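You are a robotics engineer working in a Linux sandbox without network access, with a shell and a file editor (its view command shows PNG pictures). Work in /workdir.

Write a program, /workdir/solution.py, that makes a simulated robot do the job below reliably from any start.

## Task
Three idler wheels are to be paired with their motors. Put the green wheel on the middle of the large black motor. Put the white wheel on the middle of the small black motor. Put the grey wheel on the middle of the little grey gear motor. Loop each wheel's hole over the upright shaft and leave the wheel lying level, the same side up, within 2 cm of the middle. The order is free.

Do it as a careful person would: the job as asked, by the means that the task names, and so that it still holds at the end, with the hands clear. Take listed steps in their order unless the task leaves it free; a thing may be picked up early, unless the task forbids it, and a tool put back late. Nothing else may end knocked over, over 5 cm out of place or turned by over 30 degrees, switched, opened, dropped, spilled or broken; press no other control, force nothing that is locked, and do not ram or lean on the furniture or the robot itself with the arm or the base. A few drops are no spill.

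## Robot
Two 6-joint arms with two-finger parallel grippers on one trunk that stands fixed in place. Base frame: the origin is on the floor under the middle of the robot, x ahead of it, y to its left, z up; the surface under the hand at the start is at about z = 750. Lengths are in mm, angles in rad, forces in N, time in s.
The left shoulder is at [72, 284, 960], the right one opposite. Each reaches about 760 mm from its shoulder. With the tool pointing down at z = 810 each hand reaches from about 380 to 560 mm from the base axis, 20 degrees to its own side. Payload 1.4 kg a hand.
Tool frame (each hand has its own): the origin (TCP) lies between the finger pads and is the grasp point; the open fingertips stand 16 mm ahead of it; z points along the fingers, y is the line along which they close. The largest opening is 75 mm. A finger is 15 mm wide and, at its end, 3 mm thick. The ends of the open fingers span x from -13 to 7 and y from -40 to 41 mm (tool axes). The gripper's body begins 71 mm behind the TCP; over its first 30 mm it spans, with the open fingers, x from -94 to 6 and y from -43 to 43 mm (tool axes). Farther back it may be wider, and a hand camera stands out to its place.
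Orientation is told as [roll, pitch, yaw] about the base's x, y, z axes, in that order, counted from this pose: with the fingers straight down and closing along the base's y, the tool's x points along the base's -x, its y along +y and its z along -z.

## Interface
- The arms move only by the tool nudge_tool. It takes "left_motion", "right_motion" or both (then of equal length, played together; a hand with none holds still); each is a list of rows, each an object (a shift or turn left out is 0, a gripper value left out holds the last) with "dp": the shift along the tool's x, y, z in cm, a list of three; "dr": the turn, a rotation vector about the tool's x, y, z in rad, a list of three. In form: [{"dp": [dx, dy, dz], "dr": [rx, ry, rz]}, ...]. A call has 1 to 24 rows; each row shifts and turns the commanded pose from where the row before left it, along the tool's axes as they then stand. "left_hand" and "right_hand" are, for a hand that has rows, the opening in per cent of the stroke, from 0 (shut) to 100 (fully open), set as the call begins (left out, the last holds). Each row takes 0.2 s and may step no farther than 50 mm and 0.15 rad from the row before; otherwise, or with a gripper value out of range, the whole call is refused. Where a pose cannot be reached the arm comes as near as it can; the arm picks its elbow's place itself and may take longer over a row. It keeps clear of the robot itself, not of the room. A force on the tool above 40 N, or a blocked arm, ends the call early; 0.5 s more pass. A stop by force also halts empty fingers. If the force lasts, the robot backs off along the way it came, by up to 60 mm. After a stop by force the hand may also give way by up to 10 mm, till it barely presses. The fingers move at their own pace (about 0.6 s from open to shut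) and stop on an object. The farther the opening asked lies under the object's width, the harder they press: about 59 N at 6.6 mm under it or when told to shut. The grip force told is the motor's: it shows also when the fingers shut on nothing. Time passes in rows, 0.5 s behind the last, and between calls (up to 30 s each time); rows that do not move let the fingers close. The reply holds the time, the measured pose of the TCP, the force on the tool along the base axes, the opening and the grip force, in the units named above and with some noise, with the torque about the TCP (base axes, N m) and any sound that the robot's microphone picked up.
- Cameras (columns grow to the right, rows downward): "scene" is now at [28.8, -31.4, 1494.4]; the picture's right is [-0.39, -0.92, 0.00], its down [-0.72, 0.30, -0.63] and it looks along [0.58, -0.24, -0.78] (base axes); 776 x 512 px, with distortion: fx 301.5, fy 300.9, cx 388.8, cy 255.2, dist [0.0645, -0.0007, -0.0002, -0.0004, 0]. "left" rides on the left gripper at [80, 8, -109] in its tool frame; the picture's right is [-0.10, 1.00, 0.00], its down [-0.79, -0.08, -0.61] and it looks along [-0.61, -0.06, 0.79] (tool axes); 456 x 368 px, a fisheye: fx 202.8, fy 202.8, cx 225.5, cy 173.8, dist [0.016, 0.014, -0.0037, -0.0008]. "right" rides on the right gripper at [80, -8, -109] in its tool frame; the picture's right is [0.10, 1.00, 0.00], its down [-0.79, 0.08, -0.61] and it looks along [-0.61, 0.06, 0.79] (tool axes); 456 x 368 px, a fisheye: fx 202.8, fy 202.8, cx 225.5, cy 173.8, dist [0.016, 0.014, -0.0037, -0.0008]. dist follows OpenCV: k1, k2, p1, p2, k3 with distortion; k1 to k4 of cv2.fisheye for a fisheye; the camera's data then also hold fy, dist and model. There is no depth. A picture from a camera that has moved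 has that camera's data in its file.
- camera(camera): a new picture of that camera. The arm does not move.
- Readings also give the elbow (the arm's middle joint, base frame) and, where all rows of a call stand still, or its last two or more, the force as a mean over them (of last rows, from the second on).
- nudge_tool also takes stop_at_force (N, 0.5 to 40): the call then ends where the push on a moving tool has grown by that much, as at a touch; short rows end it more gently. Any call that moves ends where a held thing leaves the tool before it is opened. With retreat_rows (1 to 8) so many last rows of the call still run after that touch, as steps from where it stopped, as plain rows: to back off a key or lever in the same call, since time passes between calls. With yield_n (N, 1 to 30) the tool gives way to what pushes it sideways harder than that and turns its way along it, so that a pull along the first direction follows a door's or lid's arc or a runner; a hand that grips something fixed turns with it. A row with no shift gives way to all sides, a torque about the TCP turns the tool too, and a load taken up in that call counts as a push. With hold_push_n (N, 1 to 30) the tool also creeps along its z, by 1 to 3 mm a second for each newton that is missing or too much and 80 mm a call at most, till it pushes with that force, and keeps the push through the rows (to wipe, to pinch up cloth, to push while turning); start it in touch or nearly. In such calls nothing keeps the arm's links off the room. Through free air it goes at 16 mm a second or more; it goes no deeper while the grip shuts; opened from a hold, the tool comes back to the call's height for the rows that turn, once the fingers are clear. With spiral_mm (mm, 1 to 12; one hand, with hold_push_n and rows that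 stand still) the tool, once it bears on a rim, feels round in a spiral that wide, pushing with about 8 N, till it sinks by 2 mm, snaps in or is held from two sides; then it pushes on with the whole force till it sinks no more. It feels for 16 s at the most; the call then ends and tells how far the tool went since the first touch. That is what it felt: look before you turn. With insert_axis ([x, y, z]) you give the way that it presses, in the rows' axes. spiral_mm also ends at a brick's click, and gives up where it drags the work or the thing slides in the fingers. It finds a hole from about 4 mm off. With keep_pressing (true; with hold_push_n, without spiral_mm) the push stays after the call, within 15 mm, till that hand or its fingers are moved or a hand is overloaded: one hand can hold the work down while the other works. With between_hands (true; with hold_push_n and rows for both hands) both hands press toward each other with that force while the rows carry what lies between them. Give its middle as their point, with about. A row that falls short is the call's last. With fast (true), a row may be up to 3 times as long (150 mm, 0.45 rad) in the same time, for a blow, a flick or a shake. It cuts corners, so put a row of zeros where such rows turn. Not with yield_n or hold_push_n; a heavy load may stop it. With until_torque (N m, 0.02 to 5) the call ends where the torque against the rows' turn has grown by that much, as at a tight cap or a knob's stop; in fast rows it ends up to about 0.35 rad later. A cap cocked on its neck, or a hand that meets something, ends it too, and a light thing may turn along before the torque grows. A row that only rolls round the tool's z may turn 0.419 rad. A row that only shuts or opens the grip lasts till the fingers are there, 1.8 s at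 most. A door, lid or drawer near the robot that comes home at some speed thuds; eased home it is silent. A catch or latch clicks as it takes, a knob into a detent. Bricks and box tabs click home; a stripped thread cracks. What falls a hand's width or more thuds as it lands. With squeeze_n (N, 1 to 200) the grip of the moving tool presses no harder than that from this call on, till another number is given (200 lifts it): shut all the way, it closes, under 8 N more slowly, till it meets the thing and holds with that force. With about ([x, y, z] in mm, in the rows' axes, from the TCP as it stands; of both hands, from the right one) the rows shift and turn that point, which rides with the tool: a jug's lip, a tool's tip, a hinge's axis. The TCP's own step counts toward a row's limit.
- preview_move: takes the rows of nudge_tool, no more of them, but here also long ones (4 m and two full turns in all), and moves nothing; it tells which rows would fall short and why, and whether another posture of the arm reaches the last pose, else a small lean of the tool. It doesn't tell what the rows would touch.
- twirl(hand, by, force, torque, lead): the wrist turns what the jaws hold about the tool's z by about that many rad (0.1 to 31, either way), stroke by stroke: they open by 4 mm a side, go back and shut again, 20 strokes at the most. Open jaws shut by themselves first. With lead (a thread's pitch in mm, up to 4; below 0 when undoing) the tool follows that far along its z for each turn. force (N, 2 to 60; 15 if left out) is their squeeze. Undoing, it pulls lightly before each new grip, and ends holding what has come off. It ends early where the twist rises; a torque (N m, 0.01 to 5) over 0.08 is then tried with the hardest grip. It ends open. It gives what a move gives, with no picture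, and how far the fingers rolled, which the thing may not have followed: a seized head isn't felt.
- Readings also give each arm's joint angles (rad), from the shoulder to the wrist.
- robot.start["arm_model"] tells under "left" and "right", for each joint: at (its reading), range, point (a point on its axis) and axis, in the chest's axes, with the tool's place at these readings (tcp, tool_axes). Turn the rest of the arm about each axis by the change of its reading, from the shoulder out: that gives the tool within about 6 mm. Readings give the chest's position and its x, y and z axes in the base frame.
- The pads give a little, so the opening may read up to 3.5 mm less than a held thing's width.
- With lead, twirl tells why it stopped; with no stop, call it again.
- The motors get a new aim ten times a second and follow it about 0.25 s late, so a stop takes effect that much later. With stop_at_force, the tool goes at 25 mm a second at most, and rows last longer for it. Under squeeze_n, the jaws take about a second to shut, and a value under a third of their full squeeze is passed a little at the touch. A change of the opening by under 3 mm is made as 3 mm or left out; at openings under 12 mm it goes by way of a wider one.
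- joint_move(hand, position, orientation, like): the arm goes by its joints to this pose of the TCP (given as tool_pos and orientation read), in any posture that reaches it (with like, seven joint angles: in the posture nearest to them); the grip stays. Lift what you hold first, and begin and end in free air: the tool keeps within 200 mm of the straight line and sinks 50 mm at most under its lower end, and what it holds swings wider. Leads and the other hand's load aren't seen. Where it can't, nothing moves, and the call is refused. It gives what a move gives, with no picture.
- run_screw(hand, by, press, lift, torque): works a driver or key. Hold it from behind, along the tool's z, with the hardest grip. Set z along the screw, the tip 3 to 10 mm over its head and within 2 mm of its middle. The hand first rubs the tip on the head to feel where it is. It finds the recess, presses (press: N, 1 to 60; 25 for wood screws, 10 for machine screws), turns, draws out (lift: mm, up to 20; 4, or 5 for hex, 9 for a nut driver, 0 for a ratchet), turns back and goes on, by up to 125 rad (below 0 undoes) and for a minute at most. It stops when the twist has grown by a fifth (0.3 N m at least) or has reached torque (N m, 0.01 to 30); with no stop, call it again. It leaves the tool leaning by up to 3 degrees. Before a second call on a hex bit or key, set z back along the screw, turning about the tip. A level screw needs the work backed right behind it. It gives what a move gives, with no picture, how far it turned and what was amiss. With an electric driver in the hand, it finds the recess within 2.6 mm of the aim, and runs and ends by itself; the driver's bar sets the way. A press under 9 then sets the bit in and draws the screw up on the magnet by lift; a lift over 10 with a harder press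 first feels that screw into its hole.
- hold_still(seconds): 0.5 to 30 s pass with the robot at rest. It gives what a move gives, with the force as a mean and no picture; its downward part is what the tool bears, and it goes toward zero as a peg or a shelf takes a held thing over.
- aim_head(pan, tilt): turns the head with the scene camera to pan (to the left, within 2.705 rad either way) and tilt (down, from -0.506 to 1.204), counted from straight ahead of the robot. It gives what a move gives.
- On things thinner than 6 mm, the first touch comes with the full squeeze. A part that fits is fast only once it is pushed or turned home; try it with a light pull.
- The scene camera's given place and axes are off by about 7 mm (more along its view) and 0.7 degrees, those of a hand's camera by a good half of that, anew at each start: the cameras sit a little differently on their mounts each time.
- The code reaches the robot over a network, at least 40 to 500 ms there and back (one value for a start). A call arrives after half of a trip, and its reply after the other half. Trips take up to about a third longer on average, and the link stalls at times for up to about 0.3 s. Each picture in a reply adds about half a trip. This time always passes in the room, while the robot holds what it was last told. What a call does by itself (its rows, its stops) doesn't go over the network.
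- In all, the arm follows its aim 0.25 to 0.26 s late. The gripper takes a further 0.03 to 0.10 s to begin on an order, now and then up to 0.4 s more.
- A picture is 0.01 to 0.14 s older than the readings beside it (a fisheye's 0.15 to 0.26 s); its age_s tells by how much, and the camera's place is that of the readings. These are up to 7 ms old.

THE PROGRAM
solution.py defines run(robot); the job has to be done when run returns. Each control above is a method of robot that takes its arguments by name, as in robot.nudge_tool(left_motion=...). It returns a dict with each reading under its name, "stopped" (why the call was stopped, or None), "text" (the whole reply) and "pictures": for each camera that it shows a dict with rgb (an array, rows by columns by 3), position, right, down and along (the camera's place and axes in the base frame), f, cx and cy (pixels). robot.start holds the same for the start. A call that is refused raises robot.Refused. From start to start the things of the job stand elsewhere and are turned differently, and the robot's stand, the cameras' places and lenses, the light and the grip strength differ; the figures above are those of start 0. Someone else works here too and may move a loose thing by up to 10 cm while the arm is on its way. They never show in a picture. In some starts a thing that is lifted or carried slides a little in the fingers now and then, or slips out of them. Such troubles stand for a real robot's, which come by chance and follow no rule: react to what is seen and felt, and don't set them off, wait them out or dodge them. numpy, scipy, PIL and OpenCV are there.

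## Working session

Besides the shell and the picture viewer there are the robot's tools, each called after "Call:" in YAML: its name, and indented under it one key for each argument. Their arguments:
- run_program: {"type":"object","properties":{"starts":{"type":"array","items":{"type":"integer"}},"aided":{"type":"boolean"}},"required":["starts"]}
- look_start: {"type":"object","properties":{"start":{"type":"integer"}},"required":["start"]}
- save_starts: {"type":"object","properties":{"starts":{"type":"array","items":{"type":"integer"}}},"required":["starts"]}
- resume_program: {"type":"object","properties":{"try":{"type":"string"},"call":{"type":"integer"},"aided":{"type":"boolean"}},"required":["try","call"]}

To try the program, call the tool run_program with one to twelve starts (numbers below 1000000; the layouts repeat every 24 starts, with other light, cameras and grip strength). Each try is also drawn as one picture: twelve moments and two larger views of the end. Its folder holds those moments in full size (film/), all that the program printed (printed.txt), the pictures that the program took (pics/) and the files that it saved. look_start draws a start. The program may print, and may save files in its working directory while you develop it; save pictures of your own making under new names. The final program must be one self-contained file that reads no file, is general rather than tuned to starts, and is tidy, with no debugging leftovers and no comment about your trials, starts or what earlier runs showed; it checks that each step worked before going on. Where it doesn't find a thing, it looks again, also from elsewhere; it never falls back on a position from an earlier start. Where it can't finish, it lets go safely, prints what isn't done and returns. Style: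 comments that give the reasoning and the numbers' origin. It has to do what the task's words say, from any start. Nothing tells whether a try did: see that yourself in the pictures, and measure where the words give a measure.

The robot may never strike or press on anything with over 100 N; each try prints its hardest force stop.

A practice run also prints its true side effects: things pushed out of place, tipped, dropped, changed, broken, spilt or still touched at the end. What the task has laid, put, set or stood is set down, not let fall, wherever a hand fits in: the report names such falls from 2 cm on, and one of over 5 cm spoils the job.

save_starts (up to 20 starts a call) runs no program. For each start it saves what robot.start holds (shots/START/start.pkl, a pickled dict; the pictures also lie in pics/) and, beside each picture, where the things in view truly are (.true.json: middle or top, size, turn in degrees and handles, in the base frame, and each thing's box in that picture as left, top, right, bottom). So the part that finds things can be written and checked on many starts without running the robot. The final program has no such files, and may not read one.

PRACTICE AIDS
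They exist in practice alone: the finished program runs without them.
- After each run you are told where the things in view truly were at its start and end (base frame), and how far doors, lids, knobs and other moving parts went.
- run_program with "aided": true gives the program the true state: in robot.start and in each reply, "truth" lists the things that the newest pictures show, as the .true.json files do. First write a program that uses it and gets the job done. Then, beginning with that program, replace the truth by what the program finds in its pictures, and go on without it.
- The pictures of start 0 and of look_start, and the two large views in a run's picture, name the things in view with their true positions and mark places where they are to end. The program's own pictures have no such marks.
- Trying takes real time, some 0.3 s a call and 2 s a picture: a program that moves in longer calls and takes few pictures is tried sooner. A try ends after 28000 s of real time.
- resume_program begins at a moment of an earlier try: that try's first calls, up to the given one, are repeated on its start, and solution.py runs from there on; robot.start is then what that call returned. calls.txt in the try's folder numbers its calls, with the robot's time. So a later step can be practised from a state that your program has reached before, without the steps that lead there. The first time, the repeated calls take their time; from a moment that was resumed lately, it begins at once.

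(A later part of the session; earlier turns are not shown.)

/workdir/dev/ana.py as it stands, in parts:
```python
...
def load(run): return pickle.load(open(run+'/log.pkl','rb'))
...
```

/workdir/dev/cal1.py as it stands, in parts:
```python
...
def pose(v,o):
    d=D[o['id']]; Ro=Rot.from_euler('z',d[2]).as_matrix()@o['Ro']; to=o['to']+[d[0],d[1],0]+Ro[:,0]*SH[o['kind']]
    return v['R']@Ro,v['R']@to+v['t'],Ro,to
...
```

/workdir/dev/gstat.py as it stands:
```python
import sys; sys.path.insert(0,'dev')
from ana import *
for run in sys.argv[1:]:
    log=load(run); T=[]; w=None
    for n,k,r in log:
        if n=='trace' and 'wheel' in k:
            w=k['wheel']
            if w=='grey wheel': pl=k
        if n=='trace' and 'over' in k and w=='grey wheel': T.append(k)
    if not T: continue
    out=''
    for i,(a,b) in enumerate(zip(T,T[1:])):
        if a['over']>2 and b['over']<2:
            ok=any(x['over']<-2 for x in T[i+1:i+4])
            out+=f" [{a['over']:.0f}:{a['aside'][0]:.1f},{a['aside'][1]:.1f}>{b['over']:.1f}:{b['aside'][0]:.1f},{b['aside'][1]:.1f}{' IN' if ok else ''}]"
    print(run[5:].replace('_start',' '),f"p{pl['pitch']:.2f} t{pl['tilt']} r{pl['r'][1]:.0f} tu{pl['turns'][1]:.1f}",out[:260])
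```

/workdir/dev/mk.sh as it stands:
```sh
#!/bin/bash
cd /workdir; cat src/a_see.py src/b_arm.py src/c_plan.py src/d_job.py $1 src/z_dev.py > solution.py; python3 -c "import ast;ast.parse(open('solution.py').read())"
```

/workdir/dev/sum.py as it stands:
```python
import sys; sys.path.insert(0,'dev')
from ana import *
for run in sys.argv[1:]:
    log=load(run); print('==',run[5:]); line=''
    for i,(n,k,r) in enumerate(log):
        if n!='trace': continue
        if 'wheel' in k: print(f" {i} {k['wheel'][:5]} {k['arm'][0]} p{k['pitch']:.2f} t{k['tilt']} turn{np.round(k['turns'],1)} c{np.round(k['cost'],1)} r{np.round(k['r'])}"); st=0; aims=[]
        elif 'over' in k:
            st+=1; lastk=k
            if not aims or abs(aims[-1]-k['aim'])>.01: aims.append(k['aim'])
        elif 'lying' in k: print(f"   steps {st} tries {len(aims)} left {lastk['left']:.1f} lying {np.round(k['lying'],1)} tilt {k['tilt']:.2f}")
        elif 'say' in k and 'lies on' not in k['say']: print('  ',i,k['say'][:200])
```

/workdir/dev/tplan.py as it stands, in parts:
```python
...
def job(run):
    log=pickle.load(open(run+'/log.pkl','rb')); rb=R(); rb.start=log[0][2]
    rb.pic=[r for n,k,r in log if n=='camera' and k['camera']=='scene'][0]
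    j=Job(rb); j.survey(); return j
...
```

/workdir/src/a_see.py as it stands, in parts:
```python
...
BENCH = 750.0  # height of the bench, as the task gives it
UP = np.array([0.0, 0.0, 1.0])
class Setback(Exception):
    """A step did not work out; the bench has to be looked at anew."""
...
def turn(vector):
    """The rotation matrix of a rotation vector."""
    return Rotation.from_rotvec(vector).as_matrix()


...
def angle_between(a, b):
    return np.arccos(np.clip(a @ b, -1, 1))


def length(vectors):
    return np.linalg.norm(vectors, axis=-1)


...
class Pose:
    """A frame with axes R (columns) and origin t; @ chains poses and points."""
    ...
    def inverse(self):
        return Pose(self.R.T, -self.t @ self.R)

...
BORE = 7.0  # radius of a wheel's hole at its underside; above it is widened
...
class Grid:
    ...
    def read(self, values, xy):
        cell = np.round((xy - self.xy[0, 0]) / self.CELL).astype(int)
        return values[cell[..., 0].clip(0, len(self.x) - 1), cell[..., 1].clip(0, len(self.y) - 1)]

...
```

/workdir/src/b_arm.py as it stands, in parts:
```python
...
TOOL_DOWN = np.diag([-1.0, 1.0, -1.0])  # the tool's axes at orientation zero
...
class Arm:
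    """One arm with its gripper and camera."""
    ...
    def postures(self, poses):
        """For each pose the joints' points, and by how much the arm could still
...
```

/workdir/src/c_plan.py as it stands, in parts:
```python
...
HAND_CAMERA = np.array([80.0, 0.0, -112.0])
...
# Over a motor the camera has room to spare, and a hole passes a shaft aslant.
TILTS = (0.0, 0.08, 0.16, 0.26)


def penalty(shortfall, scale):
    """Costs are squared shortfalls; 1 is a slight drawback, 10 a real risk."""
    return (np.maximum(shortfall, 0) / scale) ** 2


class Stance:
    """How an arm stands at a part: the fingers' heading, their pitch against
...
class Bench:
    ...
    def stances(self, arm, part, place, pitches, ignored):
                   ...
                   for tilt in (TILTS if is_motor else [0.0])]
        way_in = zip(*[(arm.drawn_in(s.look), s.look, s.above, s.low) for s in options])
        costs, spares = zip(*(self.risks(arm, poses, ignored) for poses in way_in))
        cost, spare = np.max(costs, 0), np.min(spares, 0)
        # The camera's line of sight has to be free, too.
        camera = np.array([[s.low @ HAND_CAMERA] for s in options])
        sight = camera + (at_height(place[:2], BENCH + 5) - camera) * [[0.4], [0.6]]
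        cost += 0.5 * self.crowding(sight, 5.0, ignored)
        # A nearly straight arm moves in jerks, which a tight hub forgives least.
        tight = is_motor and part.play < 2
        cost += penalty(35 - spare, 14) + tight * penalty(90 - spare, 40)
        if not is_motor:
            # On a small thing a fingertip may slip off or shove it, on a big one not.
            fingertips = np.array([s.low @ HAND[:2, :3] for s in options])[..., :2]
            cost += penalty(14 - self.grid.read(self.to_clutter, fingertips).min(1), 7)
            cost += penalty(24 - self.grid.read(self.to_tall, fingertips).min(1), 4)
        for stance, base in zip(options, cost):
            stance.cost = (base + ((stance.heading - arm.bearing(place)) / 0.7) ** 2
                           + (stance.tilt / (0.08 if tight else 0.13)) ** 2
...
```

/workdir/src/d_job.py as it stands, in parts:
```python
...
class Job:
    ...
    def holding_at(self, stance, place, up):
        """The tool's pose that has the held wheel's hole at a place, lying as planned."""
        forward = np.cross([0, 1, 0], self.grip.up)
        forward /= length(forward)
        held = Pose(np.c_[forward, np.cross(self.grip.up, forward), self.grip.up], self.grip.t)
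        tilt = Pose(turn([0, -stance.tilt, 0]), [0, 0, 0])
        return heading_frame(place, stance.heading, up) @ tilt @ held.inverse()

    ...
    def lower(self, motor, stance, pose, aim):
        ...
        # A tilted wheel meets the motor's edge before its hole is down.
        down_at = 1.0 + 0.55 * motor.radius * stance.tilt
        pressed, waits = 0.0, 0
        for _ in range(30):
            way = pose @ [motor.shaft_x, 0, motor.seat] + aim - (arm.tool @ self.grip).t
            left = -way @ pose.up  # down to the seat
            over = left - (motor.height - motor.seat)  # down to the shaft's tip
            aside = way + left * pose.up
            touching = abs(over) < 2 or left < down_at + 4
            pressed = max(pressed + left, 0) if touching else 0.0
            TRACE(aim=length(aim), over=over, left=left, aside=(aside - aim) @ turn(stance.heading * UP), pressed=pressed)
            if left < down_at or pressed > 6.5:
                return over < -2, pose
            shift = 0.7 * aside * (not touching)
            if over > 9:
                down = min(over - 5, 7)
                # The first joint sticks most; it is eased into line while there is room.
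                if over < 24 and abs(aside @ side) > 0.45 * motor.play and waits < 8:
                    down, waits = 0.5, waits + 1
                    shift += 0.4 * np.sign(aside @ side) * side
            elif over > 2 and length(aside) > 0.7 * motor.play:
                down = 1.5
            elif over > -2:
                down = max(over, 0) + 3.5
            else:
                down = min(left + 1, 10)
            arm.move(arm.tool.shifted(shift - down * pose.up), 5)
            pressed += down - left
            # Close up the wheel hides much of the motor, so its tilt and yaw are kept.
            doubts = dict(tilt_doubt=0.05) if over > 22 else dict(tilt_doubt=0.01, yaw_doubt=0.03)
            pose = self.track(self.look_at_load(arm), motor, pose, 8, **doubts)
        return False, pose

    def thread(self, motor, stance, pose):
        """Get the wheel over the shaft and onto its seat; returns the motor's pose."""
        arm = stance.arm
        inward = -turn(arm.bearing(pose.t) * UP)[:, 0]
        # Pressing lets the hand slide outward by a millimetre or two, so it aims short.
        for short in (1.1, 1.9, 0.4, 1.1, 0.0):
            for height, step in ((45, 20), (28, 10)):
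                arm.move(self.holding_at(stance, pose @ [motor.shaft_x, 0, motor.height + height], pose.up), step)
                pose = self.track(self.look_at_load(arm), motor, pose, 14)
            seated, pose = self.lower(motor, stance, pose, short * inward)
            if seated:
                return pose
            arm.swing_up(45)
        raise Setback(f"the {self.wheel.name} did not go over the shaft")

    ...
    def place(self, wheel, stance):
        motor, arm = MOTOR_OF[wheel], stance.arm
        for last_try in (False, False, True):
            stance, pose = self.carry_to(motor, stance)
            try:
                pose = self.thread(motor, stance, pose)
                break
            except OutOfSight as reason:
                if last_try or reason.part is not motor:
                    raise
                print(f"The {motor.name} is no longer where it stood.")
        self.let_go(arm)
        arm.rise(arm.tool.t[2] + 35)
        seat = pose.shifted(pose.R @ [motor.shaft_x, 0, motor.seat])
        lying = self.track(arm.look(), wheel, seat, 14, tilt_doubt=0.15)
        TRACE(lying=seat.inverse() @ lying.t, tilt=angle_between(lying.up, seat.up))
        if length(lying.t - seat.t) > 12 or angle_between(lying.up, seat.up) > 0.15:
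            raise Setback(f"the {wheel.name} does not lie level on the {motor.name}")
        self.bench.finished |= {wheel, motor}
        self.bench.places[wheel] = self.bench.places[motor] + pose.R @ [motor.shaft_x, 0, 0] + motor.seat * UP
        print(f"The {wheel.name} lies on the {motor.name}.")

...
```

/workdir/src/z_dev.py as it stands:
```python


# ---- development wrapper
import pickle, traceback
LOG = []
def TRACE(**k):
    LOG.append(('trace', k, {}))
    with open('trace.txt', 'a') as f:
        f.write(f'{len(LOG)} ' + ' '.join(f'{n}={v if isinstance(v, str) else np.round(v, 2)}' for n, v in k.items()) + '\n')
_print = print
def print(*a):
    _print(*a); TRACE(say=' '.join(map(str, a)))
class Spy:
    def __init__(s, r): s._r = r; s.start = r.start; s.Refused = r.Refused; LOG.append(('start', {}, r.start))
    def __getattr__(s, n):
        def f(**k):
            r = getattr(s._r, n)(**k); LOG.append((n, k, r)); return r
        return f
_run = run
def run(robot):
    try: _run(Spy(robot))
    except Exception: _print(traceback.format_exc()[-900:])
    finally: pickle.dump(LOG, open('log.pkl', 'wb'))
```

```bash
cd /workdir && python3 dev/sum.py runs/016*; python3 dev/gstat.py runs/016*
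```

```text
== 016_start107
 8 green r p0.64 t0.0 turn[0. 0.] c[0. 0.] r[592. 364.]
   steps 8 tries 1 left 0.5 lying [-0.8 -2.9  0.5] tilt 0.00
 88 white l p0.80 t0.08 turn[0. 0.] c[0.4 1.6] r[310. 671.]
   98 Setback: the white wheel is not where it just was.
 109 white r p0.80 t0.08 turn[0.5 0. ] c[1.  1.4] r[591. 668.]
   steps 25 tries 4 left 1.5 lying [-0.5 -2.1  0.8] tilt 0.01
 270 grey  l p0.80 t0.0 turn[0. 0.] c[5.5 0.3] r[500. 534.]
   steps 17 tries 1 left 1.0 lying [0.5 0.9 1.6] tilt 0.01
== 016_start108
 8 green r p0.56 t0.0 turn[-0.2  0. ] c[0.2 0. ] r[465. 338.]
   steps 12 tries 1 left -1.7 lying [ 0.2  0.2 -0.2] tilt 0.02
 104 grey  r p0.72 t0.0 turn[0.2 0. ] c[0.1 0.5] r[561. 594.]
   steps 7 tries 1 left 0.5 lying [ 1.1 -1.6  1.3] tilt 0.01
 180 white r p0.80 t0.26 turn[0.3 0. ] c[ 0.6 12.9] r[465. 698.]
   steps 9 tries 1 left 6.3 lying [4.  0.8 1.9] tilt 0.01
== 016_start114
 12 green r p0.72 t0.0 turn[0. 0.] c[0.  0.1] r[621. 385.]
   steps 8 tries 1 left 0.6 lying [0.7 2.2 0.7] tilt 0.01
 91 grey  l p0.80 t0.08 turn[0. 0.] c[0.5 3.9] r[295. 658.]
   98 Setback: the grey wheel is not where it just was.
 108 grey  l p0.80 t0.08 turn[-0.2  0. ] c[0.6 3.4] r[296. 658.]
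   steps 19 tries 1 left 2.3 lying [ 3.4 -1.4  1.8] tilt 0.03
 231 white l p0.80 t0.16 turn[0.  0.2] c[0.4 6.4] r[352. 696.]
   steps 8 tries 1 left 3.2 lying [7.  0.3 1.6] tilt 0.01
== 016_start115
 11 white l p0.56 t0.0 turn[0. 0.] c[0. 0.] r[292. 482.]
   21 Setback: the white wheel is not where it just was.
 32 white l p0.56 t0.0 turn[0. 0.] c[0. 0.] r[342. 482.]
   steps 8 tries 1 left -0.6 lying [-0.1 -0.5  1.1] tilt 0.01
 111 green l p0.56 t0.0 turn[ 0.  -0.2] c[0.  0.1] r[528. 455.]
   steps 10 tries 1 left 0.4 lying [ 0.2 -0.   1.5] tilt 0.01
 199 grey  l p0.72 t0.0 turn[0.  0.8] c[0. 3.] r[380. 571.]
   steps 16 tries 1 left -1.0 lying [-0.4 -3.4  1.3] tilt 0.03
== 016_start121
 11 white l p0.72 t0.0 turn[0. 0.] c[0.  0.1] r[460. 623.]
   steps 8 tries 1 left 0.2 lying [ 0.4 -1.9  1.4] tilt 0.01
 91 grey  l p0.80 t0.0 turn[0. 0.] c[0.4 1.9] r[465. 639.]
   steps 9 tries 1 left 0.7 lying [-0.9 -0.2  2.1] tilt 0.02
 175 green r p0.72 t0.0 turn[0.5 0.2] c[2.1 0.3] r[551. 437.]
   steps 8 tries 1 left 0.3 lying [-4.8 -6.2 -0.9] tilt 0.01
== 016_start96
 11 grey  l p0.80 t0.0 turn[-0.3  0. ] c[0.6 1.2] r[581. 626.]
   steps 15 tries 1 left 1.0 lying [2.  1.1 2.1] tilt 0.01
 119 white r p0.80 t0.16 turn[0. 0.] c[0.4 4.3] r[408. 616.]
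   steps 8 tries 1 left 3.1 lying [ 2.3 -0.7  1.2] tilt 0.01
 199 green r p0.72 t0.0 turn[-1.2  0. ] c[8.4 0.1] r[525. 316.]
   steps 8 tries 1 left 0.1 lying [0.7 2.7 0.4] tilt 0.01
== 016_start99
 11 white l p0.56 t0.0 turn[0. 0.] c[0. 0.] r[353. 473.]
   18 Setback: the white wheel is not where it just was.
 31 white l p0.64 t0.0 turn[0. 0.] c[0.1 0. ] r[428. 473.]
   steps 8 tries 1 left -0.1 lying [ 1.9 -1.2  0.7] tilt 0.01
 116 grey  l p0.32 t0.0 turn[1. 0.] c[2.1 0.7] r[186. 479.]
   steps 24 tries 2 left 3.2 lying [-0.8 -1.   5.5] tilt 0.01
 262 green l p0.80 t0.0 turn[-0.2  0. ] c[1.  0.3] r[542. 513.]
   steps 8 tries 1 left 0.5 lying [ 1.9 -3.2  1.4] tilt 0.01
016 107 p0.80 t0.0 r534 tu0.0  [3:2.2,0.5>0.1:2.1,-0.7 IN]
016 108 p0.72 t0.0 r594 tu0.0  [6:1.3,-0.2>-3.9:1.6,-0.3 IN]
016 114 p0.80 t0.08 r658 tu0.0  [5:-0.3,-0.4>0.7:1.2,-0.4] [3:-0.1,-0.3>-1.2:1.4,-0.3 IN]
016 115 p0.72 t0.0 r571 tu0.8  [6:0.3,-0.8>-3.1:-0.9,-0.0 IN]
016 121 p0.80 t0.0 r639 tu0.0  [3:1.8,0.2>-1.0:0.9,0.3 IN]
016 96 p0.80 t0.0 r626 tu0.0  [3:1.3,-0.2>-2.1:1.4,-0.4 IN]
016 99 p0.32 t0.0 r479 tu0.0  [3:4.7,0.0>-1.6:0.8,0.2] [6:1.4,-0.4>-1.9:1.7,-0.2 IN]
```

View /workdir/runs/016_start107/film.png

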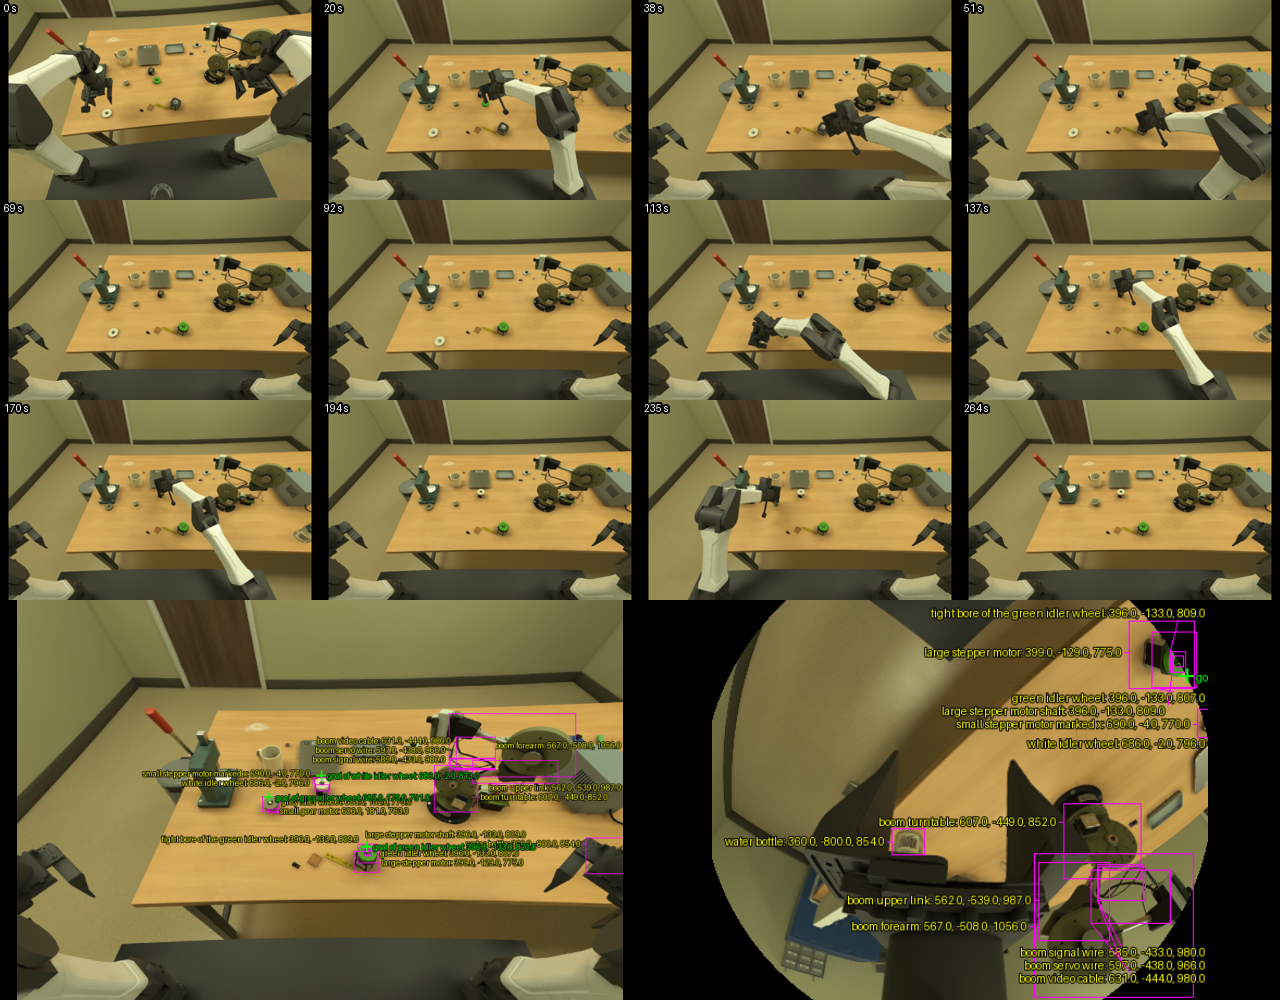

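```bash
cd /workdir && cat > dev/thr2.py <<'E'
import sys; sys.path.insert(0,'dev')
from ana import *
run=sys.argv[1]; a,b=int(sys.argv[2]),int(sys.argv[3]); log=load(run); prev=None
for i,(n,k,r) in enumerate(log):
    if n=='nudge_tool':
        side='left' if 'left_motion' in k else 'right'; m=i
    if n=='trace' and 'grip' in k: g=k
    if n=='trace' and 'over' in k and a<=i<=b:
        r=log[m][2]
        j=np.array(r[side+'_joint angles']); R=Rotation.from_euler('xyz',r[side+'_orientation']).as_matrix()@TOOL_DOWN
        hd=np.arctan2(-R[0,1],R[1,1]); cmd=sum(np.array(x.get('dp',[0,0,0]))*10 for x in log[m][1][side+'_motion']); cmd=(R@cmd)@turn(hd*UP)
        dj='' if prev is None else ' dj'+''.join(f'{x:4.0f}' for x in (j-prev)[[0,1,3,4,5]]*1000); prev=j
        print(f"{i} c{cmd[0]:5.1f}{cmd[1]:5.1f}{cmd[2]:5.1f} > ov{k['over']:5.1f} as{k['aside'][0]:5.1f}{k['aside'][1]:5.1f} pr{k['pressed']:4.1f}{dj} g{np.round(g['grip'],1)}")
E
python3 dev/thr2.py runs/016_start107 109 270; python3 dev/thr2.py runs/016_start99 116 262
```

```text
145 c  4.1 -0.7-24.2 > ov 20.3 as  5.0  0.6 pr 0.0 g[ 7.5  0.4 16.2]
149 c  2.9  0.3 -7.0 > ov 23.1 as -0.3  0.7 pr 0.0 dj  -2   0   0   0  -1 g[ 8.1  0.6 16.2]
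153 c -1.1  0.4 -7.0 > ov -0.1 as  9.7  0.7 pr 0.0 dj   2 -52 192-105   1 g[ 8.2  0.2 16.5]
157 c  0.0 -0.1 -3.5 > ov -0.1 as  8.8  0.7 pr 3.5 dj   0   0   2  -7   0 g[ 7.9  0.5 17.1]
161 c  0.0 -0.1 -3.5 > ov -0.2 as  8.2  0.8 pr 6.9 dj  -2  -9  23 -24   0 g[ 7.9  0.7 16.7]
169 c -5.4  1.4-42.8 > ov 31.6 as  3.9  1.8 pr 0.0 dj   4  30-166 120   0 g[ 8.1  0.5 16.4]
173 c  1.3  1.1 -7.0 > ov 28.0 as  1.2  1.8 pr 0.0 dj   0  15 -18  -5  -1 g[ 7.9  0.3 16.6]
177 c -0.8  1.2 -7.0 > ov  4.4 as  6.5  1.6 pr 0.0 dj   0   7  55 -31   1 g[ 7.9  0.5 16.3]
181 c  3.3  1.1 -1.4 > ov 23.7 as -2.1  1.2 pr 0.0 dj   1   9 -60  10   0 g[ 7.9  0.5 16.6]
185 c -3.1  0.8 -6.9 > ov -2.3 as  4.5 -0.8 pr 0.0 dj   2 -28 135 -73   0 g[ 8.2  1.2 16.5]
189 c  2.0 -0.8-10.0 > ov  1.7 as -0.4 -0.7 pr14.1 dj   0  28 -60  14   0 g[ 8.3  0.7 16.5]
197 c -5.4 -1.5-26.7 > ov 17.1 as  5.9 -1.3 pr 0.0 dj  -2 -16 -45  82   0 g[ 8.3  0.5 16.4]
201 c  3.8 -1.0 -7.0 > ov 17.1 as  5.8 -1.3 pr 0.0 dj   0   0   0   0   0 g[ 8.2  0.6 16.5]
205 c  3.9 -1.0 -6.9 > ov 23.4 as -0.2 -1.1 pr 0.0 dj   0  18 -44   1   0 g[ 8.2  0.6 16.4]
209 c -0.5 -0.9 -7.0 > ov 14.5 as -0.7 -1.0 pr 0.0 dj   0  22 -14  -3   0 g[ 8.2  0.7 16.6]
213 c -1.1 -0.8 -6.9 > ov -4.7 as  4.1 -1.0 pr 0.0 dj  -1  18  23 -10   0 g[ 8.2  0.5 16. ]
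217 c  2.8 -0.9 -9.9 > ov -1.7 as -3.2 -0.4 pr12.9 dj   0  -2  14 -46   0 g[ 8.2  0.4 16.4]
225 c -2.7 -0.2 -9.9 > ov 42.7 as -0.7 -0.2 pr 0.0 dj  -2 -78   0  58   0 g[ 7.7  0.5 16.4]
229 c -1.7 -0.2 -6.9 > ov 11.7 as  7.5 -0.0 pr 0.0 dj   0 -23 134 -72   0 g[ 7.9  0.5 17. ]
233 c  4.8 -0.1 -6.4 > ov 32.6 as -3.7  0.3 pr 0.0 dj   0  30-104  23   0 g[ 8.1  0.3 16.3]
237 c -3.7  0.1 -6.8 > ov -2.4 as  4.2  0.5 pr 0.0 dj   0 -18 136 -72   0 g[ 8.1  0.4 16.5]
241 c  2.4  0.2 -9.9 > ov 14.2 as -2.7  0.8 pr 0.0 dj   2  16 -70  21   0 g[ 8.5  0.5 16.3]
245 c -2.8  0.4 -6.9 > ov -6.3 as  0.5  0.7 pr 0.0 dj   0 -14  94 -64   0 g[ 7.8  0.6 16.8]
249 c -0.4  0.3-10.0 > ov -4.5 as -2.5  0.8 pr 0.0 dj   0  -4  16 -28   0 g[ 8.1  0.5 16.7]
253 c -2.5  0.3-10.0 > ov-18.6 as -0.6  0.6 pr 0.0 dj   0 -22 101 -86   0 g[ 7.9  0.5 17. ]
150 c -3.0 -5.0-18.7 > ov 27.4 as -2.3 -0.5 pr 0.0 g[ 1.9 -0.1 19.2]
154 c -2.2 -0.5 -7.1 > ov 21.0 as -1.2  0.6 pr 0.0 dj   3   0  24 -28   0 g[ 2.2 -0.1 18.9]
158 c -1.6  0.8 -0.5 > ov 17.9 as  1.3  0.5 pr 0.0 dj  -2   0  12  -5   0 g[ 1.9 -0.2 19. ]
162 c  0.2  0.8 -0.5 > ov 16.5 as  1.9  0.4 pr 0.0 dj   0   0   6  -2   0 g[ 2.1  0.1 19. ]
166 c  0.9  0.2 -7.0 > ov 15.4 as -2.1  0.6 pr 0.0 dj   0   0   3 -21   0 g[ 2.3  0.1 19.3]
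170 c -2.2  0.8 -0.6 > ov 10.8 as  2.5  0.2 pr 0.0 dj  -1   0  19  -8   0 g[ 2.3 -0.1 18.8]
174 c  1.2  0.0 -5.8 > ov  8.5 as  0.3  0.3 pr 0.0 dj   0   7   0 -13   0 g[ 2.  -0.2 19.5]
178 c -0.5  0.2 -1.5 > ov  6.8 as -0.7  0.4 pr 0.0 dj   0   0   4  -7   0 g[ 2.  -0.1 19.1]
182 c -1.2  0.2 -1.5 > ov  4.2 as  3.3 -0.0 pr 0.0 dj   0   0  15 -10   0 g[ 2.5 -0.2 18.4]
186 c  1.6 -0.0 -1.5 > ov  2.9 as  4.7  0.0 pr 0.0 dj   1   5   0   0   0 g[ 2.5 -0.1 18.2]
190 c  2.5 -0.0 -1.4 > ov -1.6 as  0.8  0.2 pr 0.0 dj  -1  12 -14   0   0 g[ 2.1 -0.3 19.1]
194 c  0.1 -0.1 -3.5 > ov -0.9 as  2.1 -0.2 pr 4.1 dj   0   5   2  -7   0 g[ 1.9  0.2 19.1]
198 c  0.1 -0.1 -3.5 > ov -1.9 as  2.2  0.1 pr 6.6 dj   0   7   0  -9   0 g[ 2.6 -0.3 18.9]
206 c  1.5 -0.2-15.5 > ov 39.5 as -3.2 -0.6 pr 0.0 dj   3 -55 -84 122   9 g[ 2.3  0.1 19.1]
210 c -3.4 -0.5 -7.1 > ov 31.8 as -1.6 -0.9 pr 0.0 dj   0   0  27 -24   0 g[ 1.9  0.1 19.4]
214 c -2.2 -0.7 -7.0 > ov 24.4 as  1.2 -0.5 pr 0.0 dj   2   1  29 -30   0 g[ 2.2  0.2 19. ]
218 c -0.3 -0.4 -7.0 > ov 21.9 as  1.7  0.2 pr 0.0 dj   0   0  18 -22   0 g[ 2.4  0.2 18.6]
222 c -0.0  0.0 -7.0 > ov 12.8 as  2.7 -0.2 pr 0.0 dj   2  13   8 -14   4 g[ 2.3  0.  18.6]
226 c  0.8 -0.3 -7.0 > ov  8.0 as  0.7 -0.3 pr 0.0 dj   0  10   2 -16   0 g[ 2.5 -0.1 18.4]
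230 c -0.8 -0.2 -1.5 > ov  5.8 as  1.4 -0.4 pr 0.0 dj   0   2   9  -9   0 g[ 2.1 -0.3 18.6]
234 c -0.1 -0.4 -9.3 > ov -1.9 as  1.7 -0.2 pr 1.6 dj   0  14  10 -26   0 g[ 2.4 -0.1 19. ]
238 c  0.1 -0.1 -3.5 > ov -5.9 as  2.0  0.4 pr 0.0 dj   1   8   2  -7   0 g[ 2.  -0.2 19.2]
242 c  0.4  0.1-10.0 > ov-12.7 as  0.8  0.7 pr 3.3 dj   0  11   9 -24   0 g[ 2.  -0.  18.8]
246 c  0.1 -0.1 -3.4 > ov-11.8 as  1.3  0.5 pr 7.5 dj   0   0   0   0   1 g[ 2.   0.1 18.9]
```

```bash
cd /workdir && cat > dev/spare.py <<'E'
import sys; sys.path.insert(0,'dev')
from ana import *
rows=[]
for run in sys.argv[1:]:
    log=load(run)
    for i,(n,k,r) in enumerate(log):
        if n=='nudge_tool': side='left' if 'left_motion' in k else 'right'; m=r
        if n!='trace': continue
        if 'wheel' in k: pl=k; E=[]; O=[]
        elif 'over' in k: E.append(m[side+'_joint angles'][3]); O.append(k['over'])
        elif 'lying' in k: rows.append((np.median(E),run[5:],pl['wheel'][:5],pl['pitch'],pl['tilt'],pl['r'][1],pl['cost'][1],len(E),np.abs(np.diff(E)).max(),np.diff(O).max()))
for r in sorted(rows,reverse=True)[:22]: print('elbow %.2f %s %s p%.2f t%.2f r%.0f c%.1f steps %d maxjump %.2f maxup %.0f'%r)
E
python3 dev/spare.py runs/01[456]*
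```

```text
elbow 2.72 015_start47 green p0.72 t0.00 r324 c0.1 steps 8 maxjump 0.03 maxup -3
elbow 2.68 014_start38 green p0.72 t0.00 r301 c0.2 steps 8 maxjump 0.02 maxup -2
elbow 2.68 014_start31 green p0.64 t0.00 r238 c1.2 steps 7 maxjump 0.02 maxup -3
elbow 2.63 016_start96 green p0.72 t0.00 r316 c0.1 steps 8 maxjump 0.03 maxup -2
elbow 2.63 015_start41 green p0.72 t0.00 r327 c0.1 steps 9 maxjump 0.04 maxup -0
elbow 2.62 015_start34 green p0.56 t0.00 r279 c0.2 steps 8 maxjump 0.02 maxup -3
elbow 2.57 014_start28 green p0.64 t0.00 r328 c0.0 steps 8 maxjump 0.03 maxup -1
elbow 2.55 014_start33 green p0.48 t0.00 r260 c0.7 steps 8 maxjump 0.04 maxup -4
elbow 2.51 015_start45 green p0.56 t0.00 r306 c0.0 steps 7 maxjump 0.02 maxup -3
elbow 2.50 014_start26 green p0.56 t0.00 r318 c0.0 steps 8 maxjump 0.03 maxup -2
elbow 2.48 015_start40 green p0.48 t0.00 r257 c0.8 steps 8 maxjump 0.03 maxup -3
elbow 2.46 014_start30 green p0.80 t0.00 r397 c0.3 steps 8 maxjump 0.02 maxup -2
elbow 2.46 015_start36 green p0.64 t0.00 r345 c0.0 steps 9 maxjump 0.03 maxup -2
elbow 2.43 015_start46 green p0.56 t0.00 r310 c0.0 steps 8 maxjump 0.03 maxup -2
elbow 2.36 015_start42 green p0.72 t0.00 r393 c0.1 steps 8 maxjump 0.02 maxup -4
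elbow 2.36 016_start108 green p0.56 t0.00 r338 c0.0 steps 12 maxjump 0.03 maxup -0
elbow 2.35 016_start114 green p0.72 t0.00 r385 c0.1 steps 8 maxjump 0.03 maxup -3
elbow 2.34 014_start32 green p0.64 t0.00 r387 c0.0 steps 10 maxjump 0.03 maxup -0
elbow 2.32 016_start107 green p0.64 t0.00 r364 c0.0 steps 8 maxjump 0.03 maxup -3
elbow 2.30 015_start39 green p0.56 t0.00 r375 c0.0 steps 8 maxjump 0.02 maxup -2
elbow 2.07 016_start121 green p0.72 t0.00 r437 c0.3 steps 8 maxjump 0.02 maxup -2
elbow 1.98 014_start29 green p0.56 t0.00 r436 c0.2 steps 9 maxjump 0.04 maxup -2
```

```bash
cd /workdir && sed -i 's/sorted(rows,reverse=True)\[:22\]/sorted(rows)[:24]/' dev/spare.py && python3 dev/spare.py runs/01[456]*
```

```text
elbow 0.34 016_start107 white p0.80 t0.08 r668 c1.4 steps 25 maxjump 0.19 maxup 44
elbow 0.69 015_start46 white p0.64 t0.00 r601 c0.0 steps 10 maxjump 0.08 maxup 8
elbow 0.73 016_start114 white p0.80 t0.16 r696 c6.4 steps 8 maxjump 0.04 maxup 1
elbow 0.85 014_start30 white p0.80 t0.16 r697 c5.8 steps 8 maxjump 0.04 maxup -3
elbow 0.85 015_start34 white p0.72 t0.00 r616 c0.1 steps 8 maxjump 0.03 maxup 1
elbow 0.88 014_start25 grey  p0.72 t0.08 r617 c3.2 steps 21 maxjump 0.07 maxup 25
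elbow 0.88 015_start37 white p0.40 t0.00 r529 c0.3 steps 7 maxjump 0.03 maxup -6
elbow 0.89 014_start32 white p0.80 t0.26 r708 c11.5 steps 8 maxjump 0.01 maxup -3
elbow 0.92 014_start28 grey  p0.80 t0.16 r686 c8.0 steps 14 maxjump 0.02 maxup 0
elbow 0.93 015_start36 white p0.80 t0.26 r705 c13.9 steps 10 maxjump 0.03 maxup 1
elbow 0.94 014_start38 white p0.64 t0.00 r605 c0.1 steps 8 maxjump 0.03 maxup -4
elbow 0.98 015_start34 grey  p0.80 t0.08 r665 c10.5 steps 11 maxjump 0.02 maxup 0
elbow 0.99 016_start108 white p0.80 t0.26 r698 c12.9 steps 9 maxjump 0.04 maxup 1
elbow 0.99 015_start40 grey  p0.72 t0.00 r598 c0.7 steps 15 maxjump 0.02 maxup 0
elbow 1.00 015_start39 white p0.80 t0.16 r694 c3.8 steps 8 maxjump 0.02 maxup -3
elbow 1.01 016_start121 white p0.72 t0.00 r623 c0.1 steps 8 maxjump 0.03 maxup -5
elbow 1.05 015_start42 white p0.80 t0.26 r709 c7.5 steps 9 maxjump 0.01 maxup 0
elbow 1.07 016_start114 grey  p0.80 t0.08 r658 c3.4 steps 19 maxjump 0.02 maxup 2
elbow 1.08 015_start41 grey  p0.80 t0.00 r618 c0.8 steps 31 maxjump 0.03 maxup 22
elbow 1.08 014_start33 white p0.64 t0.00 r589 c0.0 steps 8 maxjump 0.03 maxup -6
elbow 1.10 014_start25 white p0.56 t0.00 r548 c0.0 steps 9 maxjump 0.03 maxup -2
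elbow 1.10 015_start42 grey  p0.80 t0.08 r672 c6.3 steps 54 maxjump 0.04 maxup 27
elbow 1.12 014_start32 grey  p0.80 t0.00 r605 c18.7 steps 14 maxjump 0.03 maxup 2
elbow 1.12 014_start26 white p0.56 t0.00 r577 c0.0 steps 8 maxjump 0.03 maxup -3
```

```bash
cd /workdir && cat > dev/slide.py <<'E'
import sys; sys.path.insert(0,'dev')
from ana import *
for run in sys.argv[1:]:
    log=load(run); out=''; G=[]
    def flush():
        global out,G
        if len(G)>3:
            g=np.array([k['grip'] for k in G]); u=np.array([k['up'] for k in G]); gp=[k['gap'] for k in G]
            out+=f" | {length(g-np.median(g,0)).max():.1f} {length(u-np.median(u,0)).max():.0f} gap {min(gp):.1f}-{max(gp):.1f}"
        G=[]
    for n,k,r in log:
        if n=='trace' and 'wheel' in k: flush()
        if n=='trace' and 'grip' in k: G.append(k)
    flush(); print(run[5:],out)
E
python3 dev/slide.py runs/01[456]*
```

```text
014_start25 
014_start26 
014_start28 
014_start29 
014_start30 
014_start31 
014_start32 
014_start33 
014_start38 
014_start51 
015_start34  | 0.8 3 gap 54.6-54.6 | 1.3 0 gap 54.6-54.6 | 1.0 0 gap 53.8-53.8
015_start35  | 1.5 1 gap 54.6-54.6
015_start36  | 4.3 1 gap 54.1-54.1 | 1.4 4 gap 53.5-53.5 | 1.5 1 gap 54.1-54.1
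015_start37  | 2.0 1 gap 54.1-54.1 | 1.2 2 gap 54.6-54.6 | 0.8 0 gap 54.9-54.9
015_start39  | 0.8 1 gap 54.4-54.4 | 0.7 1 gap 54.7-54.7 | 1.7 1 gap 54.2-54.4
015_start40  | 0.7 0 gap 54.9-54.9 | 0.8 1 gap 54.2-54.2 | 0.5 1 gap 53.9-53.9
015_start41  | 1.3 1 gap 54.5-54.5 | 0.7 1 gap 54.5-54.5 | 1.6 2 gap 53.8-53.8
015_start42  | 1.2 1 gap 53.8-53.8 | 2.0 2 gap 54.2-54.2 | 6.8 3 gap 54.2-54.6
015_start43  | 1.1 1 gap 54.6-54.6 | 1.2 1 gap 54.6-54.6 | 1.2 1 gap 53.8-53.9
015_start45  | 1.4 1 gap 53.8-53.8 | 0.8 1 gap 54.6-54.6 | 0.7 1 gap 54.9-54.9
015_start46  | 2.0 1 gap 54.8-54.8 | 1.1 1 gap 54.4-54.4 | 0.9 2 gap 54.8-54.8
015_start47  | 0.5 1 gap 54.0-54.0 | 2.1 2 gap 54.0-54.0 | 1.1 1 gap 54.4-54.4
016_start107  | 2.0 2 gap 53.6-53.6 | 2.8 1 gap 54.0-54.0 | 0.6 1 gap 54.8-54.8
016_start108  | 1.3 1 gap 54.0-54.0 | 0.5 1 gap 54.0-54.0 | 0.6 1 gap 54.0-54.0
016_start114  | 0.7 1 gap 53.8-53.8 | 1.0 0 gap 53.8-53.8 | 2.3 1 gap 54.2-54.2
016_start115  | 1.7 2 gap 54.8-54.8 | 1.2 1 gap 54.5-54.5 | 2.5 1 gap 53.8-53.8
016_start121  | 1.3 1 gap 53.8-53.9 | 0.7 1 gap 54.7-54.7 | 1.7 2 gap 53.6-53.8
016_start96  | 0.9 2 gap 53.6-53.6 | 0.7 0 gap 54.4-54.4 | 0.9 1 gap 54.2-54.2
016_start99  | 0.8 2 gap 54.4-54.4 | 0.8 2 gap 53.8-53.8 | 1.1 1 gap 54.5-54.5
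```

```bash
cd /workdir && python3 - <<'E'
import sys; sys.path.insert(0,'dev')
from ana import *
for run,idx in (('runs/015_start36',0),('runs/015_start42',2)):
    log=load(run); G=[]; A=[]
    for i,(n,k,r) in enumerate(log):
        if n=='trace' and 'wheel' in k:
            if G: A.append(G)
            G=[]
        if n=='trace' and 'grip' in k: G.append((i,k))
    A.append(G); A=[g for g in A if len(g)>3]; prev=None
    for i,k in A[idx]:
        if prev is None or length(k['grip']-prev)>1.5: print(run,i,np.round(k['grip'],1),np.round(k['up']),k['gap'])
        prev=k['grip']
    print('last',i,np.round(k['grip'],1))
E
```

```text
runs/015_start36 37 [ 4.4  0.4 19.1] [-60.  -0. -80.] 54.1
runs/015_start36 60 [ 6.8 -0.1 16.2] [-60.   1. -80.] 54.1
runs/015_start36 64 [ 4.5  0.5 19.3] [-60.  -0. -80.] 54.1
last 84 [ 3.9  0.7 20.2]
runs/015_start42 377 [ 7.6  0.1 17.4] [-72.  -1. -69.] 54.6
runs/015_start42 385 [ 9.2 -0.5 25.3] [-71.   2. -70.] 54.2
last 424 [11.5  0.  22.1]
```

```bash
cd /workdir && cat > dev/tedge.py <<'E'
import sys; sys.path.insert(0,'dev')
from tplan import *
tot=off=0
for run in sys.argv[1:]:
    j=job(run); b=j.bench; log=pickle.load(open(run+'/log.pkl','rb')); last={'left':log[0][2],'right':log[0][2]}; D=[]
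    for n,k,r in log:
        if n=='nudge_tool':
            s='left' if 'left_motion' in k else 'right'; p=last[s]; last[s]=r
            if 49<p[s+'_finger_gap']<59 and p[s+'_tool_pos'][2]+r[s+'_tool_pos'][2]>2*850:
                T=Pose(Rotation.from_euler('xyz',p[s+'_orientation']).as_matrix()@TOOL_DOWN,p[s+'_tool_pos'])
                for row in k[s+'_motion']:
                    T=T@Pose(turn(row.get('dr',[0,0,0])),np.array(row.get('dp',[0,0,0]))*10)
                    if length(np.array(row.get('dp',[0,0,0])))>1: D.append(b.grid.read(b.to_edge,T.t[:2]))
    D=np.array(D); tot+=len(D); off+=(D<20).sum(); print(run[5:],len(D),(D<20).sum(),(D<50).sum(),end=' | ')
print(off/tot)
E
python3 dev/tedge.py runs/01[56]*
```

```text
015_start34 51 8 9 | 015_start35 24 0 0 | 015_start36 61 3 12 | 015_start37 61 9 14 | 015_start39 49 0 0 | 015_start40 44 12 17 | 015_start41 45 0 0 | 015_start42 50 0 0 | 015_start43 45 0 0 | 015_start45 43 1 7 | 015_start46 102 0 0 | 015_start47 44 0 0 | 016_start107 71 1 7 | 016_start108 68 5 13 | 016_start114 48 0 0 | 016_start115 44 0 1 | 016_start121 59 3 6 | 016_start96 50 0 1 | 016_start99 59 0 0 | 0.0412573673870334
```

```bash
cd /workdir && python3 - <<'E'
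p='src/d_job.py'; s=open(p).read()
s=s.replace('''            touching = abs(over) < 2 or left < down_at + 4
            pressed = max(pressed + left, 0) if touching else 0.0
''','''            at_seat = left < down_at + 4
            touching = at_seat or -4 < over < 2
            pressed = max(pressed + left, 0) if over < 2 else 0.0
''')
s=s.replace('''            if left < down_at or pressed > 6.5:
                return over < -2, pose
''','''            if left < down_at or pressed > (6.5 if touching else 16):
                return at_seat and length(aside) < 2 * BORE, pose
''')
s=s.replace('''            elif over > -2:
                down = max(over, 0) + 3.5
''','''            elif over > -4:
                down = max(over, 0) + 3.5
''')
s=s.replace('''    def thread(self, motor, stance, pose):
        """Get the wheel over the shaft and onto its seat; returns the motor's pose."""
        arm = stance.arm
''','''    def at_ease(self, motor, stance, pose):
        """The hand may find a motor 2 cm farther off than planned; more tilt
        then keeps the elbow bent, as far as the camera has room."""
        tilted = [Stance(stance.arm, motor, stance.place, stance.heading, stance.pitch, tilt)
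                  for tilt in TILTS if tilt > stance.tilt]
        options = [stance] + [s for s in tilted if (s.low @ HAND_CAMERA)[2] > BENCH + 35]
        tip = pose @ [motor.shaft_x, 0, motor.height]
        spare = stance.arm.postures([self.holding_at(s, tip, pose.up) for s in options])[1]
        TRACE(spare=spare)
        return options[np.argmax(np.minimum(spare, EASY_REACH))]

    def thread(self, motor, stance, pose):
        """Get the wheel over the shaft and onto its seat; returns the motor's pose."""
        arm, stance = stance.arm, self.at_ease(motor, stance, pose)
''')
s=s.replace('''        if length(lying.t - seat.t) > 12 or angle_between(lying.up, seat.up) > 0.15:
''','''        # On the tip of the shortest shaft it would lie 15 mm higher.
        off = seat.inverse() @ lying.t
        if length(off[:2]) > 15 or abs(off[2]) > 9 or angle_between(lying.up, seat.up) > 0.15:
''')
open(p,'w').write(s)
p='src/c_plan.py'; s=open(p).read()
s=s.replace('''TILTS = (0.0, 0.08, 0.16, 0.26)
''','''TILTS = (0.0, 0.08, 0.16, 0.26)
# An arm that could stretch by less than this is nearly straight and moves in jerks.
EASY_REACH = 35.0
''')
s=s.replace('''        # A nearly straight arm moves in jerks, which a tight hub forgives least.
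        tight = is_motor and part.play < 2
        cost += penalty(35 - spare, 14) + tight''','''        tight = is_motor and part.play < 2  # a thick hub asks for the smoothest arm
        cost += penalty(EASY_REACH - spare, 14) + tight''')
open(p,'w').write(s)
E
cat > dev/inject.py <<'E'


# ---- dev only: let the wheel fall once while it is carried
_send = Arm.send
DROPS = []
def send(self, rows, **options):
    n = len([1 for x in LOG if x[0] == 'trace' and 'wheel' in x[1]])
    way = sum(length(np.array(r.get('dp', [0, 0, 0]))) for r in rows) * 10
    if self.holds_wheel and not options and way > 120 and len(DROPS) < 2 and n not in DROPS and len(rows) > 5:
        DROPS.append(n)
        k = len(rows) // 2
        _send(self, rows[:k])
        _send(self, [{}] * 3, **{self.side + '_hand': 90})
        _send(self, [{}] * 5, **{self.side + '_hand': 0})
        raise Setback('injected drop')
    _send(self, rows, **options)
Arm.send = send
E
dev/mk.sh dev/inject.py
```

```text
(no output)
```

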